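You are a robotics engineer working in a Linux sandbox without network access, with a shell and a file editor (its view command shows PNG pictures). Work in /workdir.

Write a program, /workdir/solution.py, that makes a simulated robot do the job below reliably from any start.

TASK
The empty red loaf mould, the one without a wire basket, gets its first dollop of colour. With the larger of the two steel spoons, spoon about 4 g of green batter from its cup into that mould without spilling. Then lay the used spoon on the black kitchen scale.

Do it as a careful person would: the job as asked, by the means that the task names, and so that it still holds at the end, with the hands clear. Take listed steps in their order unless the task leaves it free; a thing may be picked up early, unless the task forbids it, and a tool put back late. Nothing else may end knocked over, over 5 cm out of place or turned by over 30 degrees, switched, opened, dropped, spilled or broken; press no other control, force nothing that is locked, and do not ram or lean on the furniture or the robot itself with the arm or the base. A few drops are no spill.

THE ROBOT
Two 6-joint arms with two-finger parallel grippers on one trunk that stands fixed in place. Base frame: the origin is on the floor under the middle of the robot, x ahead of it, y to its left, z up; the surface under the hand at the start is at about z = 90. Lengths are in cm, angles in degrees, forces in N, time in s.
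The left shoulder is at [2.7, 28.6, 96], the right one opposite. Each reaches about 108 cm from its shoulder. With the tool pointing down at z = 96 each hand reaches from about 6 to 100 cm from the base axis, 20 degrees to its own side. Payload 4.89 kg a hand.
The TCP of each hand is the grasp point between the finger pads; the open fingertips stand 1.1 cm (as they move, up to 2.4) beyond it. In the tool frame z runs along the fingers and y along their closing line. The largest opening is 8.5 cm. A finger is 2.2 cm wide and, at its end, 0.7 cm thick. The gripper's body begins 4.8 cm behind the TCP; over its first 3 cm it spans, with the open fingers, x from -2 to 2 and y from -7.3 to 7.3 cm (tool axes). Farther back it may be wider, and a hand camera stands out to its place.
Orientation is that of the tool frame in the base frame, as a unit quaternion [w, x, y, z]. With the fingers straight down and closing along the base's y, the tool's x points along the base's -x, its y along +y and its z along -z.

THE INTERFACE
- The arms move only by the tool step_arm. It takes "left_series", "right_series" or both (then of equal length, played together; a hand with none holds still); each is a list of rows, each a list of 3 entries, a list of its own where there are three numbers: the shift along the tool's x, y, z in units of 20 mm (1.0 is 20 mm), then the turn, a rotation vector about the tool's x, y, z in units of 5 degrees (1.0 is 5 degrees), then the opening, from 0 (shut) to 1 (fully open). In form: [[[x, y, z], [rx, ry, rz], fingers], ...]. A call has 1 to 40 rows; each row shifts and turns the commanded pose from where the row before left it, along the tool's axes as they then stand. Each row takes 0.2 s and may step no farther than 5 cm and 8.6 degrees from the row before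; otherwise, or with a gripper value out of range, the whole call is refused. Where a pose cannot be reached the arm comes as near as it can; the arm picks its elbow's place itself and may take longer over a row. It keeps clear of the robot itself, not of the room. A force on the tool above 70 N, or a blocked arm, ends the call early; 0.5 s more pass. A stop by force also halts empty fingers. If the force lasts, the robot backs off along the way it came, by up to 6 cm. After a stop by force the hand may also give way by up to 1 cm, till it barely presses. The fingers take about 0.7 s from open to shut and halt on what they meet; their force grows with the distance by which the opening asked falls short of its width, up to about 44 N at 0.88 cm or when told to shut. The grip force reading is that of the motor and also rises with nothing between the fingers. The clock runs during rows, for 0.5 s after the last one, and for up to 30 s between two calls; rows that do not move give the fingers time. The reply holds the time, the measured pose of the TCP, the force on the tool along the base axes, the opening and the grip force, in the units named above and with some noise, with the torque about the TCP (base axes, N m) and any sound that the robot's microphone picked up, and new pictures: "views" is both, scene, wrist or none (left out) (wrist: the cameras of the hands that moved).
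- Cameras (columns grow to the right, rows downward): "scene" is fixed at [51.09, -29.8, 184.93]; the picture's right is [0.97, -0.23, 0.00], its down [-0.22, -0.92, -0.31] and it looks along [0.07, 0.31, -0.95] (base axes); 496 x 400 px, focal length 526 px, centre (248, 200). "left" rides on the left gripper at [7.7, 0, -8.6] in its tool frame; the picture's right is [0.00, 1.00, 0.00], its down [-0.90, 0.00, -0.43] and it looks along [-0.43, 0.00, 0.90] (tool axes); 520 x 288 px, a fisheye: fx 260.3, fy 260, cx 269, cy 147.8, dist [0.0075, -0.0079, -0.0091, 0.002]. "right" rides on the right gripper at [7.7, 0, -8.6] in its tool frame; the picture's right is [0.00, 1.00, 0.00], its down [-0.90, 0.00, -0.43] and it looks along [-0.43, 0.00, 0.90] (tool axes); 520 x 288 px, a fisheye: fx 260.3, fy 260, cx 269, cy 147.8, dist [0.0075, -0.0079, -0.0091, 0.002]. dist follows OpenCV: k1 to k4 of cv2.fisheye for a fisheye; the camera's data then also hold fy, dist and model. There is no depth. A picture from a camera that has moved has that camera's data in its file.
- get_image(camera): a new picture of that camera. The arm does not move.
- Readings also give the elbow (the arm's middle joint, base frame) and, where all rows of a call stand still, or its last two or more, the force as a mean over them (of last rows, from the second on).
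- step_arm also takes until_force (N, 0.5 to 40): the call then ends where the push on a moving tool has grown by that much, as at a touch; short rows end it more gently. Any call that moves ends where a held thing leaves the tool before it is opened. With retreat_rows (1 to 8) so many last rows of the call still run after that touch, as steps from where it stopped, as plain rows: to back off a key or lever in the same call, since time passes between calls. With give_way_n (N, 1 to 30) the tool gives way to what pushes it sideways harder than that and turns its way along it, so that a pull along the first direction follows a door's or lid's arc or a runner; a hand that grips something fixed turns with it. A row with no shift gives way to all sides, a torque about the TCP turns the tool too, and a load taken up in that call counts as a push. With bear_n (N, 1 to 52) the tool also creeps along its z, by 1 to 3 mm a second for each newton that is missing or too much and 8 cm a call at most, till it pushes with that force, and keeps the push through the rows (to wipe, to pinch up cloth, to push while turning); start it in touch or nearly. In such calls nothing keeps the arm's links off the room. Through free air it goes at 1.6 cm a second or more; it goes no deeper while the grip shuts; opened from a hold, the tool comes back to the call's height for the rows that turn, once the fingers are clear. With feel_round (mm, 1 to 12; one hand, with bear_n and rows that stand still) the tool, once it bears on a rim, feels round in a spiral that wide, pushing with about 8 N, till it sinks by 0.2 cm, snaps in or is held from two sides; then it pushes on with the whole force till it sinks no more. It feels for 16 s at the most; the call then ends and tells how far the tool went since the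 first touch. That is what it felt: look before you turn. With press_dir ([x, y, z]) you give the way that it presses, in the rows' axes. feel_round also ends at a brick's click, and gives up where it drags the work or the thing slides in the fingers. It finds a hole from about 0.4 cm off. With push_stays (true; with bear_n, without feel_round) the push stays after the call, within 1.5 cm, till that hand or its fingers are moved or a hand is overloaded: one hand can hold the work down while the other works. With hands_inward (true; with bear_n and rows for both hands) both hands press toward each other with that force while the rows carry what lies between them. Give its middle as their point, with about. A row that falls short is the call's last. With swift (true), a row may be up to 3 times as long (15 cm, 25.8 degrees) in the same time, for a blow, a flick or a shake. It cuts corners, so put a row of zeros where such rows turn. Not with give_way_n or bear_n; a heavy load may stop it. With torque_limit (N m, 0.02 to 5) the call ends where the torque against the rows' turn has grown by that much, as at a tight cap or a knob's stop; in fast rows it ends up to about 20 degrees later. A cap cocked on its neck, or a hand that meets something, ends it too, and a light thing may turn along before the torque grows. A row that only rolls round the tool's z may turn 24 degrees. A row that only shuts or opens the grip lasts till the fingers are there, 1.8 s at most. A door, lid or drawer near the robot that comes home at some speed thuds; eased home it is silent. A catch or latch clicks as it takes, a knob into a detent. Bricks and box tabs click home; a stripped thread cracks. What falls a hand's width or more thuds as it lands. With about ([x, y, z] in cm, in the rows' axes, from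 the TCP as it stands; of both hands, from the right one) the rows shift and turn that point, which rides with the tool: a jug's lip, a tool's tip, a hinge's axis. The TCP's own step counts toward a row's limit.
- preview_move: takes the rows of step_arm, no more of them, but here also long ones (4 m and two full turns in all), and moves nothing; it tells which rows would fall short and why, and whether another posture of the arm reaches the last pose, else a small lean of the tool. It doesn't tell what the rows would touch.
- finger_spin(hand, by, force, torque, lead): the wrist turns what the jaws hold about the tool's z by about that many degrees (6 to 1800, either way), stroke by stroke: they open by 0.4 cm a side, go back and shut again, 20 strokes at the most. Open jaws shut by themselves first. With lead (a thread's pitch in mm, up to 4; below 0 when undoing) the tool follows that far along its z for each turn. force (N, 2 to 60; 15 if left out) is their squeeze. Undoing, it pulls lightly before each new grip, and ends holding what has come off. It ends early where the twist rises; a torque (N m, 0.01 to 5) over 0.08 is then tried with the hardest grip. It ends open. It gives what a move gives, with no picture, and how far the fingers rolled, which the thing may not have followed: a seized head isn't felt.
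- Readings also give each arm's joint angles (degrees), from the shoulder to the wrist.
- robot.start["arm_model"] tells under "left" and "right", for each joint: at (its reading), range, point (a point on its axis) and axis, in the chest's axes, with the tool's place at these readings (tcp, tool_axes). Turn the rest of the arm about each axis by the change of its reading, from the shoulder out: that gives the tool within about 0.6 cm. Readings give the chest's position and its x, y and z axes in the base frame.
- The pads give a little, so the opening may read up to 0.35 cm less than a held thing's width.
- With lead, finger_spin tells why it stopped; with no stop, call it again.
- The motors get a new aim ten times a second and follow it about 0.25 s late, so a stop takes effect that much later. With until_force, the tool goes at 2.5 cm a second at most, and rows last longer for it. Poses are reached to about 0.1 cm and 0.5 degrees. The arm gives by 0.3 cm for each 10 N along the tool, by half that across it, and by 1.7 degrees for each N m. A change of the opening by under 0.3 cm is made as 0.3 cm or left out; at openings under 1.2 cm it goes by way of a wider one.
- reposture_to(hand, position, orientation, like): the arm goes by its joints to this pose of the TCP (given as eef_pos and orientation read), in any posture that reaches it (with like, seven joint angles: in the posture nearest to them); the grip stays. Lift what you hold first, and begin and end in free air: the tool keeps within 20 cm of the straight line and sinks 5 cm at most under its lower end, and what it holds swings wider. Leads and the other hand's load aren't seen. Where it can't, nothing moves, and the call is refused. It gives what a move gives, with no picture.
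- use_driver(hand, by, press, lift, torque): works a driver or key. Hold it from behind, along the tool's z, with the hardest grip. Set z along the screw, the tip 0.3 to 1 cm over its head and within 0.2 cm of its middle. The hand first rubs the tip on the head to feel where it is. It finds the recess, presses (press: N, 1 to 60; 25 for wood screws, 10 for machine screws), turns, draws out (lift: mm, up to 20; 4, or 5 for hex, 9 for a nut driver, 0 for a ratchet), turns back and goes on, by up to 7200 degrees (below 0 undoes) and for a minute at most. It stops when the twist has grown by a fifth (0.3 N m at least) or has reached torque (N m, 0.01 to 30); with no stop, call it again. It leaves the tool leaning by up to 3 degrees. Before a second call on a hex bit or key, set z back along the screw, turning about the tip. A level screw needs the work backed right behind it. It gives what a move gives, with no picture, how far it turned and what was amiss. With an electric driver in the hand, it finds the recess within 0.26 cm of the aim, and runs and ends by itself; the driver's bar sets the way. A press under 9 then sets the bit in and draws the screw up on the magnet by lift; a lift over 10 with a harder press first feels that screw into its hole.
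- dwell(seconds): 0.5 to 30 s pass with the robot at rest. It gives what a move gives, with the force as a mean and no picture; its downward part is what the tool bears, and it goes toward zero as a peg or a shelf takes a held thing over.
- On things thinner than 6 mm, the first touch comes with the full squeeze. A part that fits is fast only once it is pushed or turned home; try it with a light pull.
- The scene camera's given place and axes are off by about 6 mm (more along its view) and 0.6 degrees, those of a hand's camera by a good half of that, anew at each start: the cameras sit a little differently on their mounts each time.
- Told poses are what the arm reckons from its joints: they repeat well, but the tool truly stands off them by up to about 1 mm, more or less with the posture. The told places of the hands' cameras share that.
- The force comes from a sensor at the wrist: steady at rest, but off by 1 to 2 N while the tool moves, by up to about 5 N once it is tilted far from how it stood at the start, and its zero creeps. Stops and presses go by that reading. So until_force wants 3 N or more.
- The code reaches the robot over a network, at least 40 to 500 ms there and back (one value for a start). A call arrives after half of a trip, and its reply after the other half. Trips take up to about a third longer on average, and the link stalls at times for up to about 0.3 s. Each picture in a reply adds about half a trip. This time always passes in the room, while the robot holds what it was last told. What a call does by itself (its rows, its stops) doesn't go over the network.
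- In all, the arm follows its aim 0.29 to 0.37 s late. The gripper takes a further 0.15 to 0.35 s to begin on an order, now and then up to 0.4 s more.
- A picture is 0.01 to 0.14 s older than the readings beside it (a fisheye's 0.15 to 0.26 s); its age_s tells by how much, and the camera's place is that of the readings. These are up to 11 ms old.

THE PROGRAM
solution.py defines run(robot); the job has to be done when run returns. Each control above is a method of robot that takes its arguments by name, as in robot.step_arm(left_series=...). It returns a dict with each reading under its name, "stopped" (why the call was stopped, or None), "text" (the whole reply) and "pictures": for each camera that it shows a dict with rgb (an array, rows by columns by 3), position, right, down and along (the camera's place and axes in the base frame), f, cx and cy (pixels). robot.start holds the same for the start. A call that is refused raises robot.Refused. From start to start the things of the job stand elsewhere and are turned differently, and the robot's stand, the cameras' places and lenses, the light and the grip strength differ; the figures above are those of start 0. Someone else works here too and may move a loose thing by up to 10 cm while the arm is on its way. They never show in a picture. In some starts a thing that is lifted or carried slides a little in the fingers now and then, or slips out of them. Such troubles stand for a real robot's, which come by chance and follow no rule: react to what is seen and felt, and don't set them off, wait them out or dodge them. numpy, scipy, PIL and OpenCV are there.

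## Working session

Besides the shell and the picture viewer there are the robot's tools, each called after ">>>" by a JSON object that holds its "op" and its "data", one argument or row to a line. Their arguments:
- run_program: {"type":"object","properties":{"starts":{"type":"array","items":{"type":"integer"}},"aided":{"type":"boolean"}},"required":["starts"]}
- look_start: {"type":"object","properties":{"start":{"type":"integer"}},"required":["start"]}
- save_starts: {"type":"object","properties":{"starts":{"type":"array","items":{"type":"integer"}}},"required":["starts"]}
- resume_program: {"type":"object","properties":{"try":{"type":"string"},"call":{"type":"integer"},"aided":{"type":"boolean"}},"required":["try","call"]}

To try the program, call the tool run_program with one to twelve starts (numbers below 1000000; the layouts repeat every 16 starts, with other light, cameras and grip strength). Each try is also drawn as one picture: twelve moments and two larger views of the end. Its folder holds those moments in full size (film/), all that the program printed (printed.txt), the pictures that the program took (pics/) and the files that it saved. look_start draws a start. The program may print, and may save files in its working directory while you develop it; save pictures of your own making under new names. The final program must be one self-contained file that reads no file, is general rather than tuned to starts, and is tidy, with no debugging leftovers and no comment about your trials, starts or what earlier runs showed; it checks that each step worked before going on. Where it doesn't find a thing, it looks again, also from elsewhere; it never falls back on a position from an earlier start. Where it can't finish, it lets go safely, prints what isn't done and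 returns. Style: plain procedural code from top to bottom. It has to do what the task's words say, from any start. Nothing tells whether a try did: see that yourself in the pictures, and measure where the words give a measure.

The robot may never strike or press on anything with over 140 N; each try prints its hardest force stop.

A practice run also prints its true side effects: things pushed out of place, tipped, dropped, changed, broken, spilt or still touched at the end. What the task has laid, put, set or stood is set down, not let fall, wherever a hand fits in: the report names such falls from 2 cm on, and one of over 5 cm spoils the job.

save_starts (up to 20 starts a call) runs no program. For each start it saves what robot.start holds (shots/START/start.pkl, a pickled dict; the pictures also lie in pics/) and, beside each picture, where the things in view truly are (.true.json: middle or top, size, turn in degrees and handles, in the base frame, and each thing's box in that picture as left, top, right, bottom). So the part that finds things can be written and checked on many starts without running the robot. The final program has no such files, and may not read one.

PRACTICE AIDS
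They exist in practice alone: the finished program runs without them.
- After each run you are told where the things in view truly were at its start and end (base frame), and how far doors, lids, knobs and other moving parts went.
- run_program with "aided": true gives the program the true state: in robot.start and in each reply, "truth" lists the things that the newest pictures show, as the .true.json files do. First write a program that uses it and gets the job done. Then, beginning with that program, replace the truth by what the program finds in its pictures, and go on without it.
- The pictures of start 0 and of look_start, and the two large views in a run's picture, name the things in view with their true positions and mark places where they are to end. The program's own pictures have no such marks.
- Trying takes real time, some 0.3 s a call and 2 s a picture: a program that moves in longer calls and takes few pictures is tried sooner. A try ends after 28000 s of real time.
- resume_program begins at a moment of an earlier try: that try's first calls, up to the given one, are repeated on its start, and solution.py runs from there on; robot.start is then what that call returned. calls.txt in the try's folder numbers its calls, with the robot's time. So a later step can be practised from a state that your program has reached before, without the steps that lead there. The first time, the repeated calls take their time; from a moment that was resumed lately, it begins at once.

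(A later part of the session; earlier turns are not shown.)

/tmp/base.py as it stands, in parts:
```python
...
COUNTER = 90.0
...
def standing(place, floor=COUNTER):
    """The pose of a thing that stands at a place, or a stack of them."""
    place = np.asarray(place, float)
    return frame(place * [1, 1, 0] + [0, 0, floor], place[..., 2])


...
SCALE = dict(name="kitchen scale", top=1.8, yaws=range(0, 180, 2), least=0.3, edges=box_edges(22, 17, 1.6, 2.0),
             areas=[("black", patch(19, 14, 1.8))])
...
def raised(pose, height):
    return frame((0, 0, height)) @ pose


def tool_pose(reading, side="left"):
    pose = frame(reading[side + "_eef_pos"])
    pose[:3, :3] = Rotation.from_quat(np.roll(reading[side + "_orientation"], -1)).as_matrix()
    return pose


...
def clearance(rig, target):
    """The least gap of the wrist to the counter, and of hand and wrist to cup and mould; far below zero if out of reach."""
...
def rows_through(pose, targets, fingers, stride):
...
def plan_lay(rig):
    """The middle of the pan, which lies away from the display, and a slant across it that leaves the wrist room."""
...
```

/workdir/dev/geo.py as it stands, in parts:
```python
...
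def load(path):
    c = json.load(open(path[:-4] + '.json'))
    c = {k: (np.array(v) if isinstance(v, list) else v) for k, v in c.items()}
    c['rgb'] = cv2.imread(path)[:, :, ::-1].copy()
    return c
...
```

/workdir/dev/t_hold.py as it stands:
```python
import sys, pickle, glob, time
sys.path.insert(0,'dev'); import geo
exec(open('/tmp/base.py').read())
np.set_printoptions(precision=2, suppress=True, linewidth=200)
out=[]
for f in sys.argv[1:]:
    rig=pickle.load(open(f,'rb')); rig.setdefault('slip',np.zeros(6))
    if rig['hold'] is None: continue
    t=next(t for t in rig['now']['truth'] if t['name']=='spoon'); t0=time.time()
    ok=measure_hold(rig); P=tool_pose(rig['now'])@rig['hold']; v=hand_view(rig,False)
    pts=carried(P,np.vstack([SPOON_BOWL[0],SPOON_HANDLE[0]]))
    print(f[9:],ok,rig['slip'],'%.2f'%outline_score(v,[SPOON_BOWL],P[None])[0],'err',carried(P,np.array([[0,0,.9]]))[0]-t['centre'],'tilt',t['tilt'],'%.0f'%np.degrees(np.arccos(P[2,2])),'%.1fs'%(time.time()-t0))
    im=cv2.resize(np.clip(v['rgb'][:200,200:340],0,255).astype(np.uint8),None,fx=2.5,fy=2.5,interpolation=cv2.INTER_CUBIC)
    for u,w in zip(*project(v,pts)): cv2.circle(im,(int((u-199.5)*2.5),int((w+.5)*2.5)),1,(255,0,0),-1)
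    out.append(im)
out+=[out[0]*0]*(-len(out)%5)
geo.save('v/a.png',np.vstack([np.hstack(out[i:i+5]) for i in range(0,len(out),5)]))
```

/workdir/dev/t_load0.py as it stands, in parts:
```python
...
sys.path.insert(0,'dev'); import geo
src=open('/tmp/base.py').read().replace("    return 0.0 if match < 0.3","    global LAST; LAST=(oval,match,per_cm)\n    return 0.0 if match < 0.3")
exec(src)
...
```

View /workdir/v/a.png

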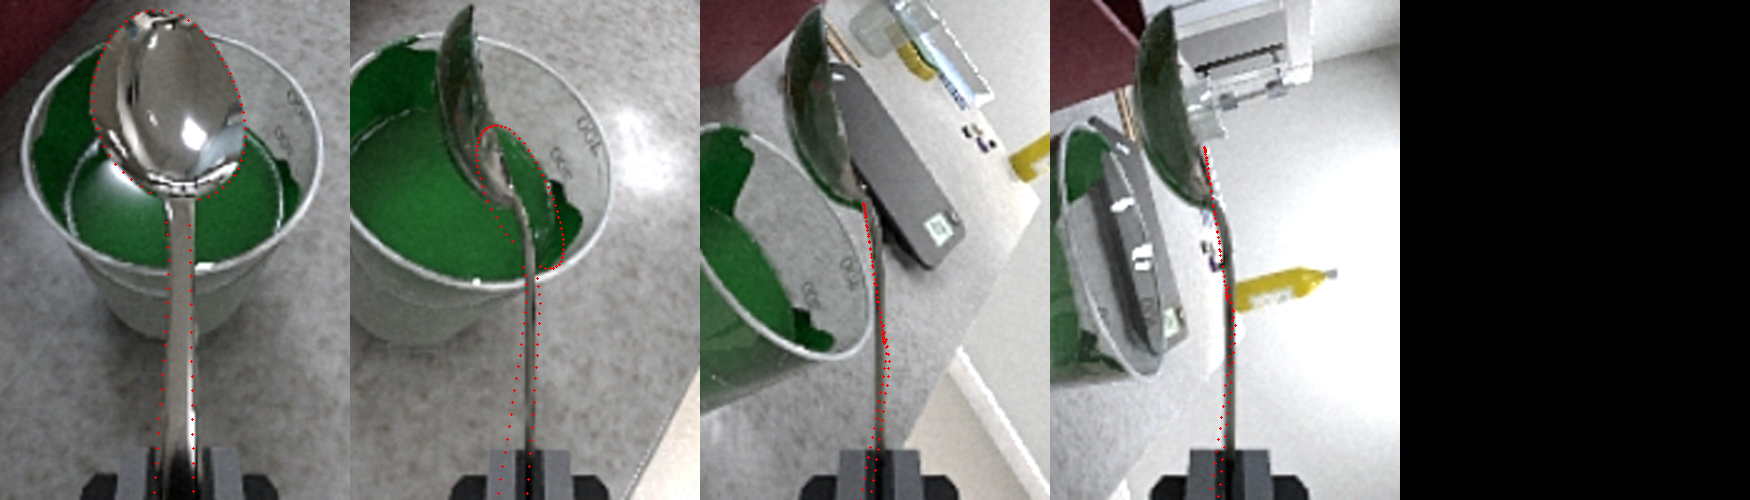

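View /workdir/runs/012_start24/film.png

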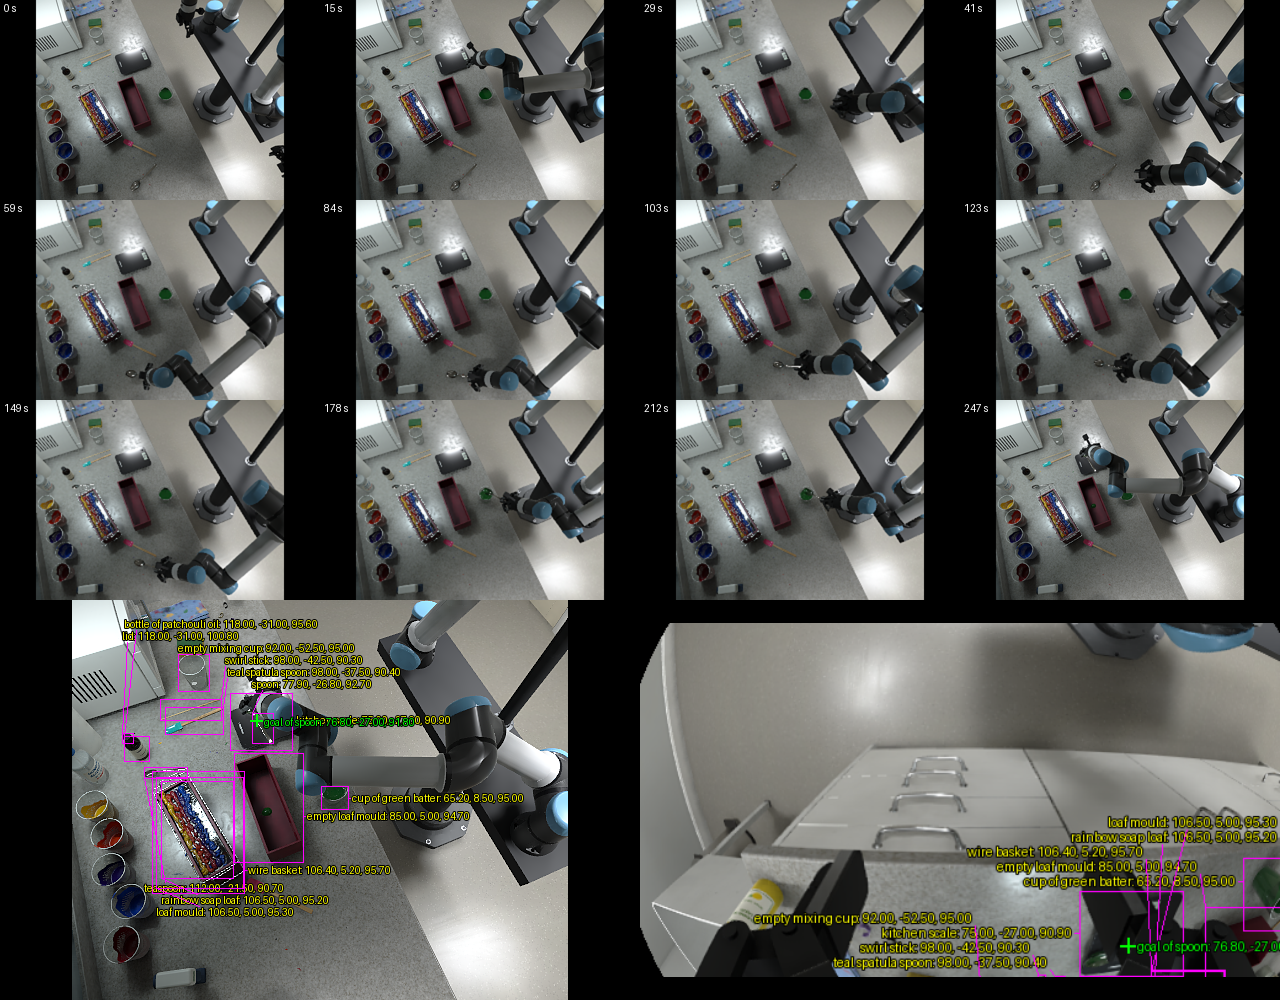

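```bash
cd /workdir; ls runs/012_start24 runs/012_start24/pics | head -120; cat runs/011_start5/log.txt | head -40
```

```text
runs/012_start24:
calls.txt
d01_find_scale.pkl
d02_find_mould.pkl
d03_find_batter.pkl
d04_find_batter.pkl
d05_find_batter.pkl
d06_find_spoon.pkl
d07_near_spoon.pkl
d08_find_spoon.pkl
d09_near_spoon.pkl
d10_find_spoon.pkl
d11_find_spoon.pkl
d12_near_spoon.pkl
d13_find_spoon.pkl
d14_near_spoon.pkl
d15_find_spoon.pkl
d16_near_spoon.pkl
d17_hold.pkl
d18_near_batter.pkl
d19_hold.pkl
d20_load.pkl
d21_hold.pkl
d22_near_batter.pkl
d23_hold.pkl
d24_load.pkl
d25_hold.pkl
d26_near_batter.pkl
d27_hold.pkl
d28_load.pkl
d29_hold.pkl
d30_near_batter.pkl
d31_hold.pkl
d32_load.pkl
d33_hold.pkl
d34_near_batter.pkl
d35_hold.pkl
d36_load.pkl
d37_hold.pkl
d38_near_mould.pkl
d39_hold.pkl
d40_load.pkl
d41_hold.pkl
d42_near_scale.pkl
film
film.png
log.txt
pics
printed.txt
solution.py

runs/012_start24/pics:
000_left.json
000_left.png
000_right.json
000_right.png
000_scene.json
000_scene.png
002_scene.json
002_scene.png
003_left.json
003_left.png
005_scene.json
005_scene.png
006_left.json
006_left.png
008_scene.json
008_scene.png
009_left.json
009_left.png
010_left.json
010_left.png
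012_left.json
012_left.png
013_scene.json
013_scene.png
014_left.json
014_left.png
016_scene.json
016_scene.png
019_left.json
019_left.png
033_left.json
033_left.png
036_left.json
036_left.png
042_left.json
042_left.png
047_left.json
047_left.png
049_left.json
049_left.png
052_left.json
052_left.png
062_left.json
062_left.png
065_left.json
065_left.png
075_left.json
075_left.png
077_left.json
077_left.png
083_left.json
083_left.png
086_left.json
086_left.png
088_left.json
088_left.png
090_left.json
090_left.png
092_left.json
092_left.png
094_left.json
094_left.png
096_left.json
096_left.png
098_left.json
098_left.png
100_left.json
100_left.pngcat: runs/011_start5/log.txt: No such file or directory
```

```bash
cd /workdir; cat > /tmp/a.py <<'E'
import pickle,sys
exec(open('/tmp/base.py').read())
np.set_printoptions(precision=2, suppress=True, linewidth=200)
rig=pickle.load(open('runs/012_start24/d42_near_scale.pkl','rb'))
pan,yaw,key=plan_lay(rig)
print(pan,yaw)
for y in (-50, -55, -45, -60, -65, -70, -40, -80):
    t=standing([*pan[:2], y], COUNTER + SCALE["top"]) @ np.linalg.inv(rig["hold"])
    print(y,t[:3,3],clearance(rig,t),np.degrees(np.arccos(-t[2,2])))
print(rig['now']['left_eef_pos'])
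E
python3 /tmp/a.py; for s in 16 21 27 29; do tail -4 runs/012_start$s/log.txt; done; ls runs/012_start24/film
```

```text
[ 76.58 -26.92  90.  ] -80
-50 [ 74.73 -24.3   94.49] -100.0 51.48803242865091
-55 [ 74.96 -24.15  94.49] -3.9185012880284944 51.48803242865091
-45 [ 74.51 -24.47  94.49] -100.0 51.48803242865091
-60 [ 75.21 -24.02  94.49] -3.7132057023051885 51.48803242865091
-65 [ 75.47 -23.91  94.49] -3.446338374918483 51.48803242865091
-70 [ 75.74 -23.82  94.49] -3.1046518100943246 51.488032428650925
-40 [ 74.3  -24.66  94.49] -100.0 51.48803242865091
-80 [ 76.29 -23.72  94.49] -1.4670893702196022 51.488032428650925
[76.3, -24.13, 105.19]
near kitchen scale [ 70.   -26.87  -0.04] 0.90 err [0.   0.13] -0.0 tilt 0
  t 170.6 [ 69.02 -23.66  94.47] open 1.05 41.6 F [1.4, 1.6, 1.0] None
  t 172.9 [ 69.03 -23.66  94.47] open 3.01 0.1 F [1.4, 1.7, 1.6] None
  t 176.7 [ 69.07 -23.69 107.42] open 3.01 0.1 F [1.2, 1.5, 0.8] None
near kitchen scale [ 75.07 -27.27  -0.52] 0.95 err [ 0.07 -0.27] -0.5 tilt 0
  t 190.0 [ 75.52 -23.45  94.49] open 1.01 43.4 F [0.7, -0.2, 0.0] None
  t 191.8 [ 75.49 -23.47  94.7 ] open 2.92 0.0 F [1.1, -1.3, 3.5] None
  t 194.7 [ 75.51 -23.49 107.45] open 2.92 0.0 F [1.0, -0.6, -0.2] None
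near kitchen scale [ 75.47 -27.24  -0.28] 0.91 err [ 0.47 -0.24] -0.3 tilt 0
  t 220.3 [ 74.74 -24.39  94.6 ] open 1.0 44.0 F [-0.1, 0.6, -0.3] None
  t 222.9 [ 74.73 -24.4   94.6 ] open 2.92 0.1 F [-0.3, 0.4, -0.4] None
  t 226.9 [ 74.77 -24.4  107.58] open 2.96 0.1 F [-0.1, 0.2, -0.8] None
near kitchen scale [ 80.07 -22.22   0.06] 0.97 err [ 0.07 -0.22] 0.1 tilt 0
  t 135.0 [ 81.7  -20.54  96.34] open 0.67 40.4 F [1.8, -3.6, 3.1] None
  t 137.2 [ 81.7  -20.54  96.35] open 3.0 0.0 F [1.9, -3.2, 3.6] None
  t 140.4 [ 81.66 -20.52 109.35] open 3.0 0.0 F [2.9, -2.7, 2.4] None
00_0s.png
01_15s.png
02_29s.png
03_41s.png
04_59s.png
05_84s.png
06_103s.png
07_123s.png
08_149s.png
09_178s.png
10_212s.png
11_247s.png
```

```bash
cd /workdir; grep -E "^hold|^load|  t " runs/012_start29/log.txt | cut -c1-170; echo; grep -E "^hold|^load" runs/012_start27/log.txt | cut -c1-170;  echo; grep -E "^hold|^load" runs/012_start21/log.txt | cut -c1-170
cat > dev/x2.py <<'E'

def run(robot):
    np.set_printoptions(precision=2, suppress=True, linewidth=200)
    rig = dict(robot=robot, now=robot.start, fingers=0.0, hold=None)
    here = tool_pose(robot.start)
    for h in (0, 0.3, 0.6, 1.0, 1.5, 2, 3, 5, 8):
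        rows = rows_through(tool_pose(rig["now"]), [raised(here, h)], 0.0, 1.0)
        n = rig["now"] = robot.step_arm(left_series=rows, views="wrist")
        t = next((t for t in n["truth"] if t["name"] == "spoon"), {})
        print(h, n["t"], n["left_opening"], n["left_gripper_force"], t.get("centre"), t.get("tilt"), n["stopped"])
E
cat /tmp/base.py dev/x2.py > solution.py
```

```text
  t 41.2 [68.87 48.49 92.51] open 2.97 0.3 F [2.7, -1.2, 3.0] stopped in row 14 (left hand): the force on the tool changed
  t 44.4 [68.76 48.43 92.71] open 1.01 40.6 F [3.1, -1.0, 2.1] None
hold t 49.1 True [-0.23 -0.12 -0.13  0.92 -2.35  8.06] 0.64 open 1.01 centre err [-0.17  0.   -0.02] tilt 2 est 8
hold t 59.1 True [-0.36 -0.21 -0.04  0.38  3.79 -1.23] 0.64 open 0.95 centre err [-0.1  -0.09  0.07] tilt 9 est 11
load 2.24 0.63
hold t 62.0 True [-0.52 -0.24 -0.03  0.39  3.97 -0.76] 0.61 open 0.95 centre err [-0.27 -0.04  0.08] tilt 4 est 0
hold t 70.4 True [-1.06 -0.14  0.03 -0.03  7.77  4.8 ] 0.54 open 0.92 centre err [-0.18  0.03  0.25] tilt 6 est 7
load 5.68 0.74
hold t 72.7 True [-0.69 -0.28  0.04  0.24 10.84  2.1 ] 0.58 open 0.92 centre err [-0.   -0.38  0.24] tilt 2 est 4
hold t 81.8 True [-0.73 -0.25  0.05  0.38 10.81  0.16] 0.62 open 0.92 centre err [-0.01 -0.28  0.23] tilt 2 est 2
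load 5.39 0.81
hold t 83.9 True [-0.76 -0.23  0.03  0.09 10.38 -0.15] 0.63 open 0.92 centre err [-0.03 -0.3   0.2 ] tilt 3 est 1
hold t 94.0 True [-1.87 -0.18  0.01 -0.18 13.37 -0.86] 0.48 open 0.84 centre err [-0.05 -0.09  0.24] tilt 4 est 3
load 2.89 0.79
hold t 96.5 True [-1.75 -0.04 -0.04 -0.78 14.12  6.82] 0.54 open 0.84 centre err [ 0.03 -0.14  0.26] tilt 4 est 8
hold t 105.7 True [-2.3  -0.05 -0.03 -0.31 16.88  7.13] 0.43 open 0.76 centre err [ 0.17 -0.26  0.2 ] tilt 4 est 3
load 3.23 0.65
hold t 109.4 True [-2.67 -0.21  0.02  0.28 15.06 -0.5 ] 0.53 open 0.76 centre err [-0.11  0.01  0.25] tilt 5 est 8
hold t 123.8 True [-2.94 -0.17  0.01 -0.66 14.21  1.12] 0.56 open 0.76 centre err [-0.11 -0.1   0.27] tilt 2 est 2
load 0.00 0.10
hold t 128.5 True [-3.06 -0.14 -0.04  0.07 15.6  -1.04] 0.55 open 0.73 centre err [-0.08  0.05  0.17] tilt 2 est 2
  t 135.0 [ 81.7  -20.54  96.34] open 0.67 40.4 F [1.8, -3.6, 3.1] None
  t 137.2 [ 81.7  -20.54  96.35] open 3.0 0.0 F [1.9, -3.2, 3.6] None
  t 140.4 [ 81.66 -20.52 109.35] open 3.0 0.0 F [2.9, -2.7, 2.4] None

hold t 124.0 True [-0.21  0.04  0.    0.34 -1.72 -2.26] 0.69 open 1.0 centre err [ 0.05 -0.14  0.04] tilt 1 est 3
hold t 134.5 True [-0.29  0.03  0.05  0.75 -1.3   0.12] 0.63 open 1.0 centre err [ 0.08 -0.04  0.09] tilt 2 est 2
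load 3.38 0.91
hold t 137.2 True [-0.03  0.11  0.28  0.03  1.53  1.69] 0.63 open 1.0 centre err [ 0.29 -0.17  0.15] tilt 1 est 3
hold t 147.4 True [ 0.11  0.05 -0.09 -0.24  0.   -2.3 ] 0.63 open 1.0 centre err [ 0.25 -0.4  -0.05] tilt 3 est 4
load 5.35 0.82
hold t 150.1 True [-0.16  0.07  0.05  0.3   0.3   2.36] 0.64 open 1.0 centre err [ 0.14 -0.07  0.01] tilt 2 est 5
hold t 161.2 True [-0.22 -0.01 -0.02  0.42 -0.07 -2.73] 0.61 open 1.0 centre err [ 0.11 -0.14 -0.09] tilt 3 est 5
load 2.36 0.88
hold t 163.8 True [ 0.03  0.03  0.06  0.61  2.26 -0.59] 0.61 open 1.0 centre err [ 0.24 -0.27 -0.04] tilt 2 est 3
hold t 173.3 True [ 0.35  0.02 -0.   -0.16  2.6  -5.63] 0.65 open 1.0 centre err [ 0.44 -0.58 -0.16] tilt 2 est 5
load 6.24 0.83
hold t 176.1 True [ 0.05  0.    0.06  0.89  0.32 -3.91] 0.70 open 1.0 centre err [ 0.27 -0.35  0.1 ] tilt 6 est 3
hold t 187.0 True [-0.13  0.07  0.08  0.8   0.05  0.7 ] 0.64 open 1.0 centre err [ 0.18 -0.14  0.06] tilt 4 est 5
load 3.51 0.90
hold t 190.8 True [-0.34  0.1   0.49  0.12  0.52 -0.09] 0.66 open 1.0 centre err [ 0.06 -0.05  0.52] tilt 1 est 1
hold t 205.9 True [-0.22  0.09  0.07  0.13 -1.24 -0.07] 0.66 open 1.0 centre err [ 0.08 -0.15  0.19] tilt 1 est 2
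load 0.00 0.25
hold t 210.9 True [-0.23  0.06 -0.08  0.17 -1.85 -1.37] 0.76 open 1.0 centre err [ 0.05 -0.09  0.04] tilt 2 est 1

hold t 128.7 True [ 0.02  0.02 -0.16  0.14 -0.14 32.31] 0.62 open 1.01 centre err [-0.08 -0.12 -0.22] tilt 17 est 32
hold t 138.9 True [-0.25 -0.21 -0.06  2.65 -0.56 18.85] 0.75 open 1.01 centre err [-0.31  0.02  0.04] tilt 15 est 14
load 1.40 0.73
hold t 141.3 True [-0.13 -0.15  0.    2.12 -0.17 21.45] 0.66 open 1.01 centre err [-0.26  0.    0.05] tilt 2 est 3
hold t 149.3 True [ 0.12 -0.11  0.09  2.72  1.84 23.22] 0.66 open 1.01 centre err [-0.05 -0.25  0.01] tilt 3 est 3
load 8.75 0.68
hold t 151.0 True [ 0.11 -0.2   0.02  3.47  0.84 19.55] 0.70 open 1.01 centre err [-0.08 -0.3   0.07] tilt 4 est 4
hold t 161.2 True [-0.18 -0.11 -0.1   2.69 -0.35 22.57] 0.70 open 1.01 centre err [-0.2   0.02 -0.09] tilt 0 est 4
load 3.34 0.75
hold t 164.7 True [ 0.01 -0.35  0.02  4.26  0.84 13.63] 0.67 open 1.01 centre err [-0.21 -0.29  0.1 ] tilt 4 est 9
hold t 178.4 True [ 0.09 -0.35  0.06  4.45  1.3  12.3 ] 0.61 open 1.01 centre err [-0.17 -0.31  0.03] tilt 6 est 2
load 0.00 0.08
hold t 182.7 True [-0.15 -0.2  -0.03  3.88  0.15 20.89] 0.74 open 1.01 centre err [-0.27 -0.02  0.01] tilt 8 est 9
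```

>>> {"op": "resume_program", "data": {
  "try": "012_start24",
  "call": 52,
  "aided": true
}}

```text
start 24: the program ran to its end; ended at 141 s after 9 calls; force stops 0; side effects: none; picture: runs/013_start24/film.png
truly, at the start (base frame, cm): spoon middle [94.1, 46.2, 90.9], turned 22.0 degrees; cup of green batter middle [65.6, 8.0, 95.0], turned 17.0 degrees; empty loaf mould middle [85.0, 5.0, 94.7], turned -90.0 degrees; kitchen scale pan top [76.8, -27.0, 91.8], turned -90.0 degrees; kitchen scale tare button middle [66.4, -32.5, 91.9], slid to -0.0 (shut 0.0, open 0.2); kitchen scale middle [75.0, -27.0, 90.9], turned -90.0 degrees
truly, at the end (base frame, cm): spoon middle [89.0, 42.3, 90.9], turned -36.0 degrees; cup of green batter middle [65.6, 8.0, 95.0], turned 17.0 degrees; empty loaf mould middle [85.0, 5.0, 94.7], turned -90.0 degrees; kitchen scale pan top [76.8, -27.0, 91.8], turned -90.0 degrees; pink spatula spoon middle [91.2, 30.8, 90.4], turned -47.0 degrees; mixing pitcher middle [100.4, 65.5, 97.8], turned -10.0 degrees; stick blender middle [92.0, 76.0, 107.0], turned -90.0 degrees; cup of lye solution middle [118.0, 55.0, 96.0], turned -155.0 degrees; infrared thermometer middle [120.7, 41.7, 97.4], turned -15.0 degrees; top left drawer unit drawer middle [82.1, 78.0, 76.5], slid to 0.0 (shut 0.0, open 47.5)
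truly, parts that move: kitchen scale tare button slides from 0 (shut) to 2 (open) mm: -0 at the start, -0 to -0 on the way, -0 at the end; dial turns from 0 (shut) to 355 (open) degrees: 0 at the start, 0 to 0 on the way, 0 at the end; top left drawer unit drawer slides from 0 (shut) to 475 (open) mm: 0 at the start, 0 to 0 on the way, 0 at the end; second left drawer unit drawer slides from 0 (shut) to 475 (open) mm: 0 at the start, 0 to 0 on the way, 0 at the end
0 133.4 1.04 34.1 [89.1, 42.3, 90.9] 1 None
0.3 134.3 1.04 33.5 [89.1, 42.3, 91.2] 1 None
0.6 135.2 1.04 33.4 [89.1, 42.3, 91.5] 1 None
1.0 136.1 1.04 0.1 [89.0, 42.3, 91.0] 2 None
1.5 136.6 0.0 27.1 [89.0, 42.3, 90.9] 4 stopped in row 1 (left hand): the held thing left the tool; the commanded pose is now the measured one
2 137.5 0.0 27.6 [89.0, 42.3, 90.9] 4 None
3 138.6 0.0 27.2 [89.0, 42.3, 90.9] 4 None
5 139.7 0.0 27.4 [89.0, 42.3, 90.9] 4 None
8 141.0 0.0 27.2 [89.0, 42.3, 90.9] 4 None
```

```bash
cd /workdir; cat dev/e6.py | head -80; echo ------; cat dev/e7.py | head -80; echo -----; cat dev/lib.py | head -80; cat runs/008_start25/printed.txt | head -40
```

```text
def rimz(th, u=0.5, margin=0.4):
    t = np.radians(th); return 100 + margin - (4.4 + u) * np.tan(t) + 0.2 / np.cos(t)
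def run(robot):
    st.r = robot.start; st.quiet = 1
    cup = np.array([60.9, -0.4, 95]); Y = -60
    cur = [69.1 + 6.45 * np.cos(np.radians(-42)), 53.1 + 6.45 * np.sin(np.radians(-42)), 106.65, -42, 0, 0]
    def mv(keys, views=None, **kw):
        nonlocal cur
        path = []
        for k, n in keys:
            path += glide(cur, k, n); cur = list(k)
        return go(robot, "left", path, 0, views=views, **kw)
    def at(z, th, u=0.5):
        b = cup + heading(Y) * u
        return [b[0], b[1], z, Y, th, 0]
    m = [73, -16]
    S = {
     "deep50 straight": [(at(103, 50, 0.8), 5), (at(95, 50, 0.8), 10), (at(95, 50, 0.8), 3), (at(103, 50, 0.8), 10)],
     "deep50 pivot fast": [(at(103, 50, 0.8), 5), (at(95, 50, 0.8), 10), (at(95, 50, 0.8), 3), (at(97.1, 35), 2), (at(98.3, 25), 2), (at(103, 15), 3)],
     "35 fast": [(at(103, 35), 5), (at(97.1, 35), 10), (at(97.1, 35), 3), (at(103, 35), 2)],
     "sweep": [(at(103, 55, -1.5), 5), (at(96, 55, -1.2), 10), (at(96, 43, 0.8), 5), (at(97.1, 35), 2), (at(103, 25), 5)],
     "30 wait": [(at(103, 30), 5), (at(97.7, 30), 10), (at(97.7, 30), 25), (at(103, 30), 8)],
    }
    for name, keys in S.items():
        mv([(at(106, 20), 15 if cur[1] > 20 else 8)])
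        mv(keys, views="wrist")
        r = mv([(at(104, 0), 8)], views="wrist", hold=3)
        print(name, r["t"], thing(r, "spoon"))
        r = mv([([*m, 106, Y, 0, 0], 10), ([*m, 100.5, Y, 25, 0], 8), ([*m, 99, Y, 45, 80], 15)])
        robot.dwell(seconds=3)
        r = mv([([*m, 100.5, Y, 25, 0], 12), ([*m, 108, Y, 20, 0], 6)], views="wrist", hold=3)
------
import time
def run(robot):
    st.r = robot.start; st.quiet = 1
    cup = np.array([60.9, -0.4, 95]); Y = -60
    cur = [69.1 + 6.45 * np.cos(np.radians(-42)), 53.1 + 6.45 * np.sin(np.radians(-42)), 106.65, -42, 0, 0]
    def mv(keys, views=None, **kw):
        nonlocal cur
        path = []; t0 = time.time(); s0 = st.r["t"]
        for k, n in keys:
            path += glide(cur, k, n); cur = list(k)
        r = go(robot, "left", path, 0, views=views, **kw)
        print("  real %.1f sim %.1f" % (time.time() - t0, r["t"] - s0), r["left_contact_force"], end=";")
        return r
    def at(z, th, u=0.5):
        b = cup + heading(Y) * u
        return [b[0], b[1], z, Y, th, 0]
    mv([(at(104, 0), 14)], views="wrist")
    for i, (th, z, u, n) in enumerate([(50, 95, .8, 10), (50, 94.3, 1, 11), (50, 96, .6, 9), (60, 95, 0, 10), (60, 94, 0.3, 11), (45, 95.7, .8, 9), (50, 95, .8, 25), (50, 95, .8, 4), (50, 95, .8, 10)]):
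        keys = [(at(103, th, u), 8), (at(z, th, u), 5), (at(z, th, u), 2), (at(103, th, u), n)]
        if i == 8:
            mv(keys, views="wrist")
            mv([(at(103, th, u), 1)], hold=10, views="wrist")
            keys = []
        r = mv(keys + [(at(104, 0), 8)], views="wrist", hold=1)
        print("\n", th, z, u, n, r["t"], thing(r, "spoon")["tilt"], thing(r, "cup of green batter")["centre"])
-----
import numpy as np, cv2, pickle
from scipy.spatial.transform import Rotation as Rot

CAM_AT = np.array([7.7, 0, -8.6])
UP = np.array([0., 0, 1])

def unit(v):
    v = np.asarray(v, float); return v / np.linalg.norm(v)

def pose_of(r, hand):
    w, x, y, z = r[hand + "_orientation"]
    return np.array(r[hand + "_eef_pos"], float), Rot.from_quat([x, y, z, w]).as_matrix()

def heading(yaw):
    return np.array([np.cos(np.radians(yaw)), np.sin(np.radians(yaw)), 0.])

def tool_axes(yaw, lean):
    """Fingers lean by `lean` from straight down toward heading yaw; tool +x (camera) on that side."""
    d = heading(yaw); a = np.radians(lean)
    z = d * np.sin(a) - UP * np.cos(a)
    x = d * np.cos(a) + UP * np.sin(a)
    return np.column_stack([x, np.cross(z, x), z])

def rows_to(p, R, targets, grip, step=4.0, turn=7.5):
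    rows = []
    for q, S in targets:
        q = np.asarray(q, float)
        rv = Rot.from_matrix(R.T @ S).as_rotvec()
        n = max(1, int(np.ceil(max(np.linalg.norm(q - p) / step, np.degrees(np.linalg.norm(rv)) / turn))))
        d = (q - p) / n
        for i in range(n):
            rows.append([list(map(float, R.T @ d / 2)), list(map(float, np.degrees(rv) / n / 5)), float(grip)])
            R = R @ Rot.from_rotvec(rv / n).as_matrix()
        p = q
    return rows

class S: pass
st = S()

def go(robot, hand, targets, grip, step=4.0, turn=7.5, hold=0, views=None, **kw):
    p, R = pose_of(st.r, hand)
    rows = rows_to(p, R, targets, grip, step, turn) + [[[0, 0, 0], [0, 0, 0], grip]] * hold
    for i in range(0, len(rows), 40):
        a = {hand + "_series": rows[i:i + 40]}
        if views and i + 40 >= len(rows): a["views"] = views
        st.r = robot.step_arm(**a, **kw)
        if st.r["stopped"]:
            print("STOPPED", st.r["stopped"]); break
    p, R = pose_of(st.r, hand)
    q, Sx = targets[-1]
    if not getattr(st, "quiet", 0): print(hand, "at", p.round(2), "err", (p - q).round(2), np.degrees(Rot.from_matrix(R.T @ Sx).as_rotvec()).round(1), "F", st.r[hand + "_contact_force"], "open", st.r[hand + "_opening"], "J", st.r[hand + "_joint angles"], "t", st.r["t"])
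    return st.r

def thing(r, name):
    for t in r["truth"]:
        if t["name"] == name: return t

LEAN = 35.0
GRIP_S = -3.0
BOWL_S, BOWL_Z = 6.45, 1.65
TIP = 2.4

def spoon_axes(yaw, pitch, roll=0):
    return Rot.from_euler("ZYX", [yaw, pitch, roll], degrees=True).as_matrix()

def grasp_in_spoon(lean=LEAN, s=GRIP_S, gap=0.2):
    R = tool_axes(0, lean)
    tip = np.array([s - BOWL_S, 0, gap + 1.1 * np.sin(np.radians(abs(lean))) - BOWL_Z])
    return tip - TIP * R[:, 2], R

def tool_for(bowl, yaw, pitch, roll=0, G=None):
    g, Rg = G if G is not None else grasp_in_spoon()
    A = spoon_axes(yaw, pitch, roll)
    return np.asarray(bowl, float) + A @ g, A @ Rg

def cam_pose(cam, yaw, pitch_down, flip=False):
    a = heading(yaw) * np.cos(np.radians(pitch_down)) - UP * np.sin(np.radians(pitch_down))
    up = heading(yaw) * np.sin(np.radians(pitch_down)) + UP * np.cos(np.radians(pitch_down))
    if flip: up = -up
    z = 0.903 * a + 0.43 * up
  real 15.0 sim 3.9 [1.3, 2.5, 0.9];  real 168.8 sim 7.9 [0.9, 1.9, 0.7];
 50 95 0.8 10 52.5 0 [60.9, -0.4, 95.0]
  real 181.8 sim 8.0 [1.4, 2.1, 0.6];
 50 94.3 1 11 60.5 2 [60.8, -0.2, 95.0]
  real 157.2 sim 7.7 [1.2, 1.7, 0.7];
 50 96 0.6 9 68.2 1 [60.8, -0.2, 95.0]
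  real 263.1 sim 10.6 [1.2, 1.7, 1.1];
 60 95 0 10 78.8 1 [60.8, -0.2, 95.0]
  real 237.7 sim 11.2 [1.2, 1.7, 1.0];
 60 94 0.3 11 90.0 2 [60.8, -0.2, 95.0]
  real 168.8 sim 7.8 [1.2, 1.6, 0.9];
 45 95.7 0.8 9 97.8 1 [60.8, -0.2, 95.0]
  real 235.5 sim 11.8 [1.0, 1.8, 1.0];
 50 95 0.8 25 109.6 2 [60.8, -0.2, 95.0]
  real 149.2 sim 6.6 [1.3, 1.6, 1.0];
 50 95 0.8 4 116.2 2 [60.8, -0.2, 95.0]
  real 103.4 sim 6.1 [-0.8, -0.7, -0.6];  real 24.5 sim 3.2 [-0.9, -0.8, -0.6];  real 38.8 sim 2.8 [1.1, 1.9, 1.1];
 50 95 0.8 10 128.3 2 [60.8, -0.2, 95.0]
```

```bash
cd /workdir; python3 - <<'E'
import pickle
r=pickle.load(open('runs/012_start27/'+sorted(f for f in __import__('os').listdir('runs/012_start27') if 'load' in f)[0],'rb'))
for t in r['now']['truth']:
    if 'cup of green' in t['name'] or 'spoon'==t['name'] or 'mould' in t['name']: print(t)
E
python3 dev/t_hold.py runs/012_start29/d*_hold.pkl | cut -c1-150
```

```text
{'name': 'spoon', 'centre': [64.8, 20.8, 102.8], 'size': [18.9, 3.9, 1.8], 'yaw': -48.0, 'tilt': 2, 'foot_top_z': [101.6, 104.0], 'handles': [[63.1, 22.8, 102.9]]}
{'name': 'cup of green batter', 'centre': [69.6, 15.5, 95.0], 'size': [8.8, 8.6, 10.0], 'yaw': 95.0, 'tilt': 0, 'foot_top_z': [90.0, 100.0]}
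{'name': 'empty loaf mould', 'centre': [82.5, 2.4, 94.7], 'size': [30.8, 10.4, 9.5], 'yaw': 95.0, 'tilt': 0, 'foot_top_z': [90.0, 99.5]}
start29/d06_hold.pkl True [-0.23 -0.12 -0.13  0.92 -2.35  8.06] 0.74 err [-0.17  0.   -0.02] tilt 2 8 0.5s
start29/d08_hold.pkl True [-0.36 -0.21 -0.04  0.38  3.79 -1.23] 0.67 err [-0.1  -0.09  0.07] tilt 9 11 0.4s
start29/d10_hold.pkl True [-0.52 -0.24 -0.03  0.39  3.97 -0.76] 0.74 err [-0.27 -0.04  0.08] tilt 4 0 0.4s
start29/d12_hold.pkl True [-1.06 -0.14  0.03 -0.03  7.77  4.8 ] 0.60 err [-0.18  0.03  0.25] tilt 6 7 0.7s
start29/d14_hold.pkl True [-0.69 -0.28  0.04  0.24 10.84  2.1 ] 0.72 err [-0.   -0.38  0.24] tilt 2 4 0.7s
start29/d16_hold.pkl True [-0.73 -0.25  0.05  0.38 10.81  0.16] 0.70 err [-0.01 -0.28  0.23] tilt 2 2 0.7s
start29/d18_hold.pkl True [-0.76 -0.23  0.03  0.09 10.38 -0.15] 0.73 err [-0.03 -0.3   0.2 ] tilt 3 1 0.6s
start29/d20_hold.pkl True [-1.87 -0.18  0.01 -0.18 13.37 -0.86] 0.68 err [-0.05 -0.09  0.24] tilt 4 3 0.6s
start29/d22_hold.pkl True [-1.75 -0.04 -0.04 -0.78 14.12  6.82] 0.78 err [ 0.03 -0.14  0.26] tilt 4 8 0.6s
start29/d24_hold.pkl True [-2.3  -0.05 -0.03 -0.31 16.88  7.13] 0.70 err [ 0.17 -0.26  0.2 ] tilt 4 3 0.6s
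start29/d26_hold.pkl True [-2.67 -0.21  0.02  0.28 15.06 -0.5 ] 0.77 err [-0.11  0.01  0.25] tilt 5 8 0.6s
start29/d28_hold.pkl True [-2.94 -0.17  0.01 -0.66 14.21  1.12] 0.79 err [-0.11 -0.1   0.27] tilt 2 2 0.5s
start29/d30_hold.pkl True [-3.06 -0.14 -0.04  0.07 15.6  -1.04] 0.87 err [-0.08  0.05  0.17] tilt 2 2 0.4s
```

View /workdir/v/a.png

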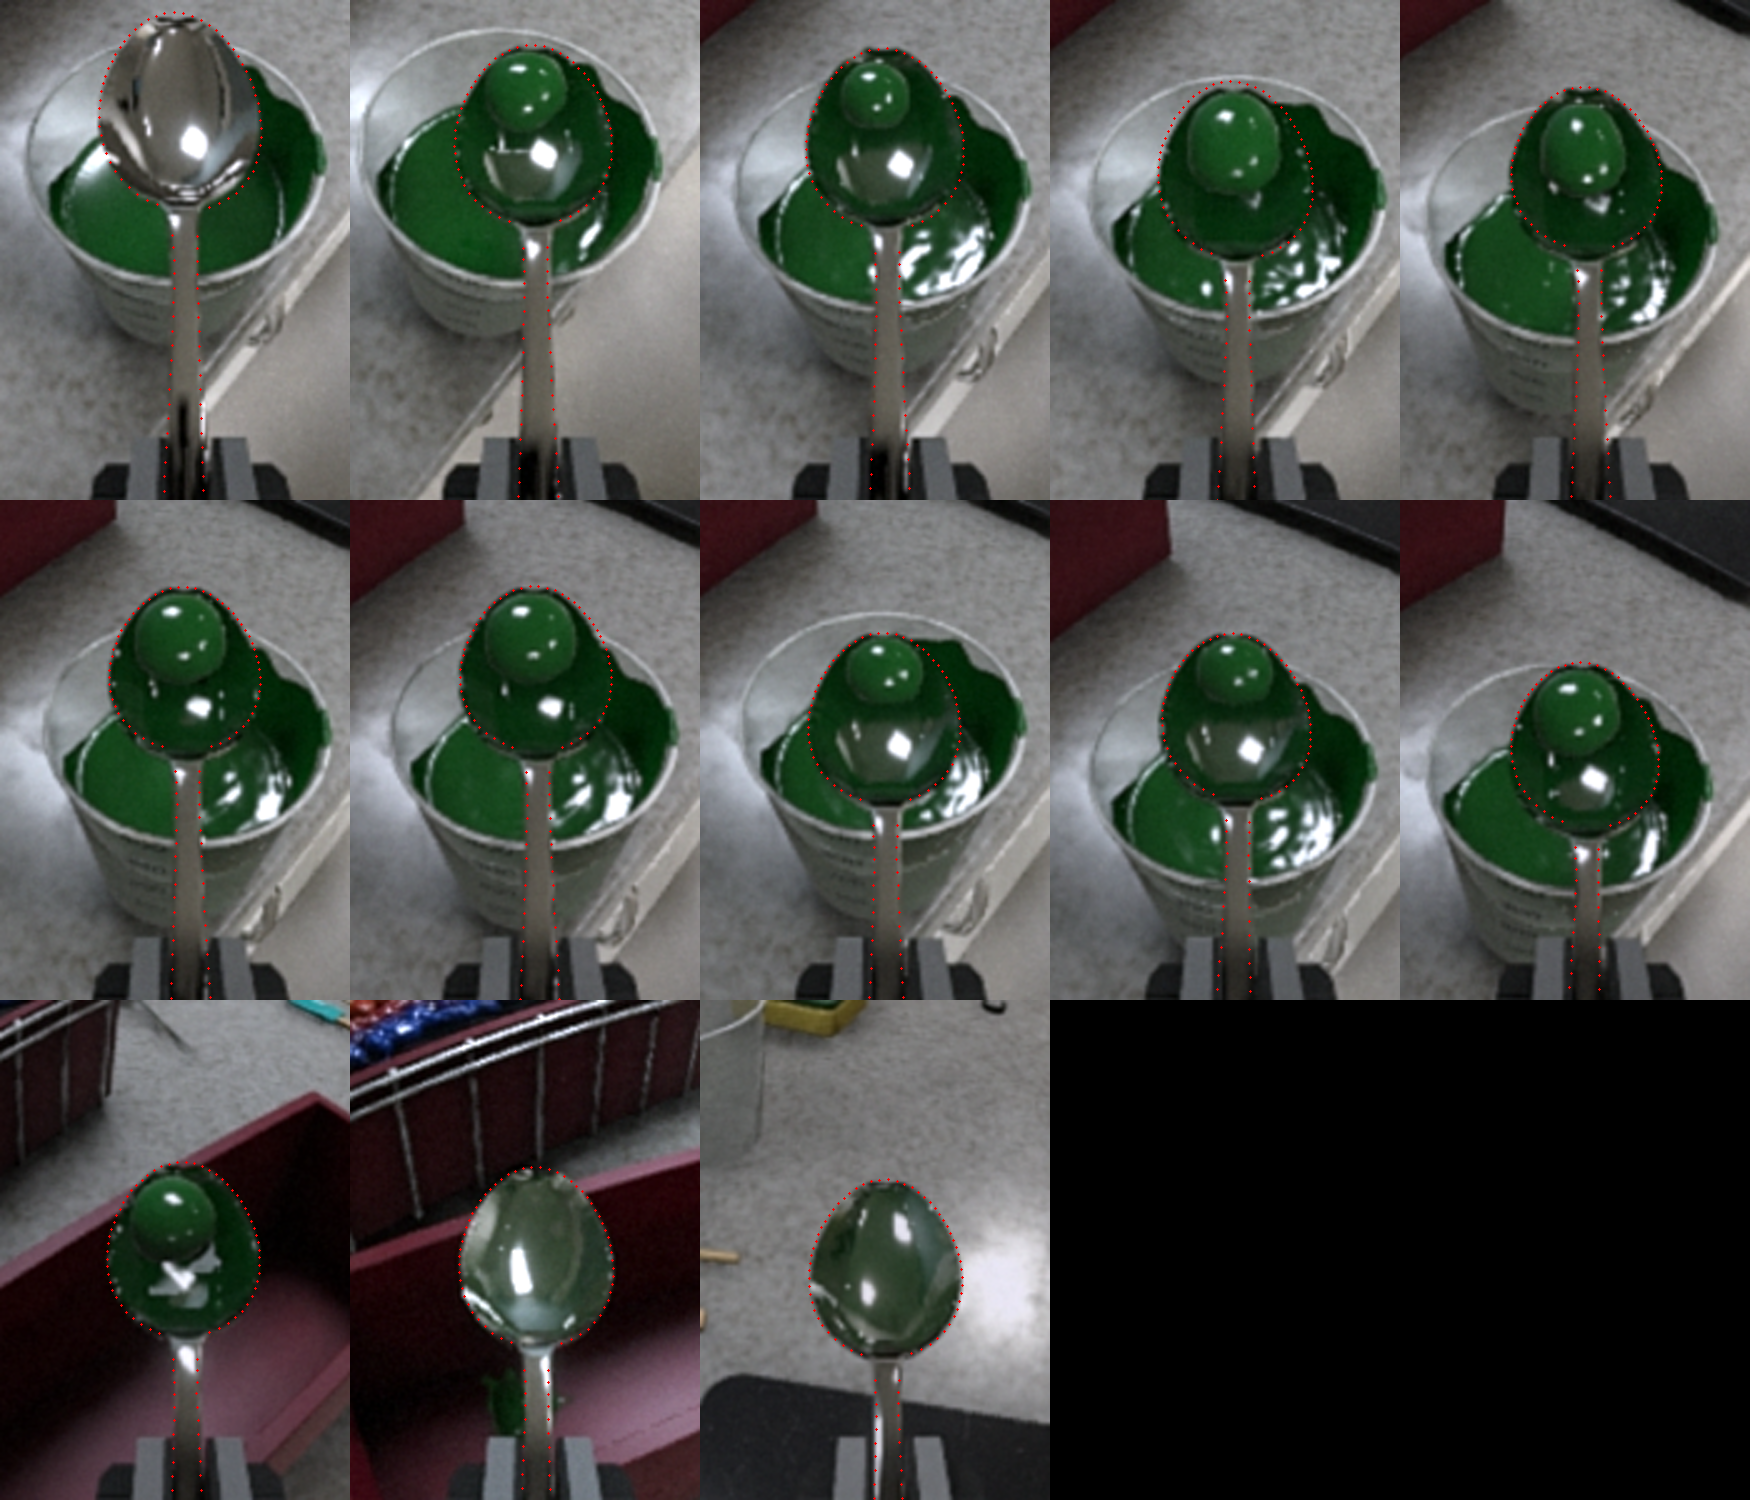

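```bash
cd /workdir; sed -i 's/match < 0.3/match < 0.45/g' dev/t_load0.py; ls runs/008_start25/pics | grep left.png; python3 dev/t_load0.py $(ls runs/008_start25/pics/*left.png | tail -12) runs/012_start27/d*load.pkl runs/012_start16/d*load.pkl; cat runs/007_start25/printed.txt | head; cat dev/e5.py | head -40
```

```text
025_left.png
027_left.png
029_left.png
031_left.png
035_left.png
038_left.png
039_left.png
043_left.png
044_left.png
046_left.png
047_left.png
049_left.png
deep50 straight 54.5 {'name': 'spoon', 'centre': [57.9, 4.8, 103.2], 'size': [18.9, 3.9, 1.8], 'yaw': -60.0, 'tilt': 0, 'foot_top_z': [102.3, 104.1], 'handles': [[56.5, 7.1, 103.1]]}
deep50 pivot fast 83.2 {'name': 'spoon', 'centre': [57.8, 4.8, 103.2], 'size': [18.9, 3.9, 1.8], 'yaw': -60.0, 'tilt': 1, 'foot_top_z': [102.3, 104.1], 'handles': [[56.5, 7.0, 103.2]]}
35 fast 110.7 {'name': 'spoon', 'centre': [57.8, 4.8, 103.2], 'size': [18.9, 3.9, 1.8], 'yaw': -60.0, 'tilt': 1, 'foot_top_z': [102.3, 104.2], 'handles': [[56.5, 7.0, 103.2]]}
sweep 139.6 {'name': 'spoon', 'centre': [57.9, 4.7, 103.2], 'size': [18.9, 3.9, 1.8], 'yaw': -60.0, 'tilt': 2, 'foot_top_z': [102.3, 104.2], 'handles': [[56.5, 7.0, 103.2]]}
30 wait 173.6 {'name': 'spoon', 'centre': [57.9, 4.7, 103.3], 'size': [18.9, 3.9, 1.8], 'yaw': -60.0, 'tilt': 2, 'foot_top_z': [102.3, 104.3], 'handles': [[56.6, 7.0, 103.3]]}
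def rimz(th, u=0.5, margin=0.4):
    t = np.radians(th); return 100 + margin - (4.4 + u) * np.tan(t) + 0.2 / np.cos(t)
def run(robot):
    st.r = robot.start; st.quiet = 1
    cup = np.array([60.9, -0.4, 95]); Y = -60
    b = cup + heading(Y) * 0.5
    cur = [69.1 + 6.45 * np.cos(np.radians(-42)), 53.1 + 6.45 * np.sin(np.radians(-42)), 106.65, -42, 0, 0]
    def mv(keys, views=None, **kw):
        nonlocal cur
        path = []
        for k, n in keys:
            path += glide(cur, k, n); cur = list(k)
        return go(robot, "left", path, 0, views=views, **kw)
    at = lambda z, th: [b[0], b[1], z, Y, th, 0]
    m = [73, -16]
    for name, th, wait in [("pivot", 0, 0), ("20", 20, 4), ("25", 25, 4), ("15", 15, 4)]:
        mv([(at(106, 20), 15), (at(103, 35), 4), (at(97.1, 35), 12)])
        robot.dwell(seconds=1)
        mv([(at(rimz(t), t), 2) for t in np.arange(32.5, th - 0.1, -2.5)] + [(at(102.5, th), 8)])
        if wait: robot.dwell(seconds=wait)
        r = mv([(at(104, 0), 8)], views="wrist", hold=3)
        print(name, r["t"], thing(r, "spoon"))
        r = mv([([*m, 106, Y, 0, 0], 20), ([*m, 100.5, Y, 25, 0], 10), ([*m, 99, Y, 45, 80], 20)])
        robot.dwell(seconds=3)
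        robot.get_image(camera="left")
        r = mv([([*m, 100.5, Y, 25, 0], 12), ([*m, 108, Y, 20, 0], 6)], views="wrist", hold=3)
        robot.get_image(camera="right")
        print(thing(r, "spoon"))
```

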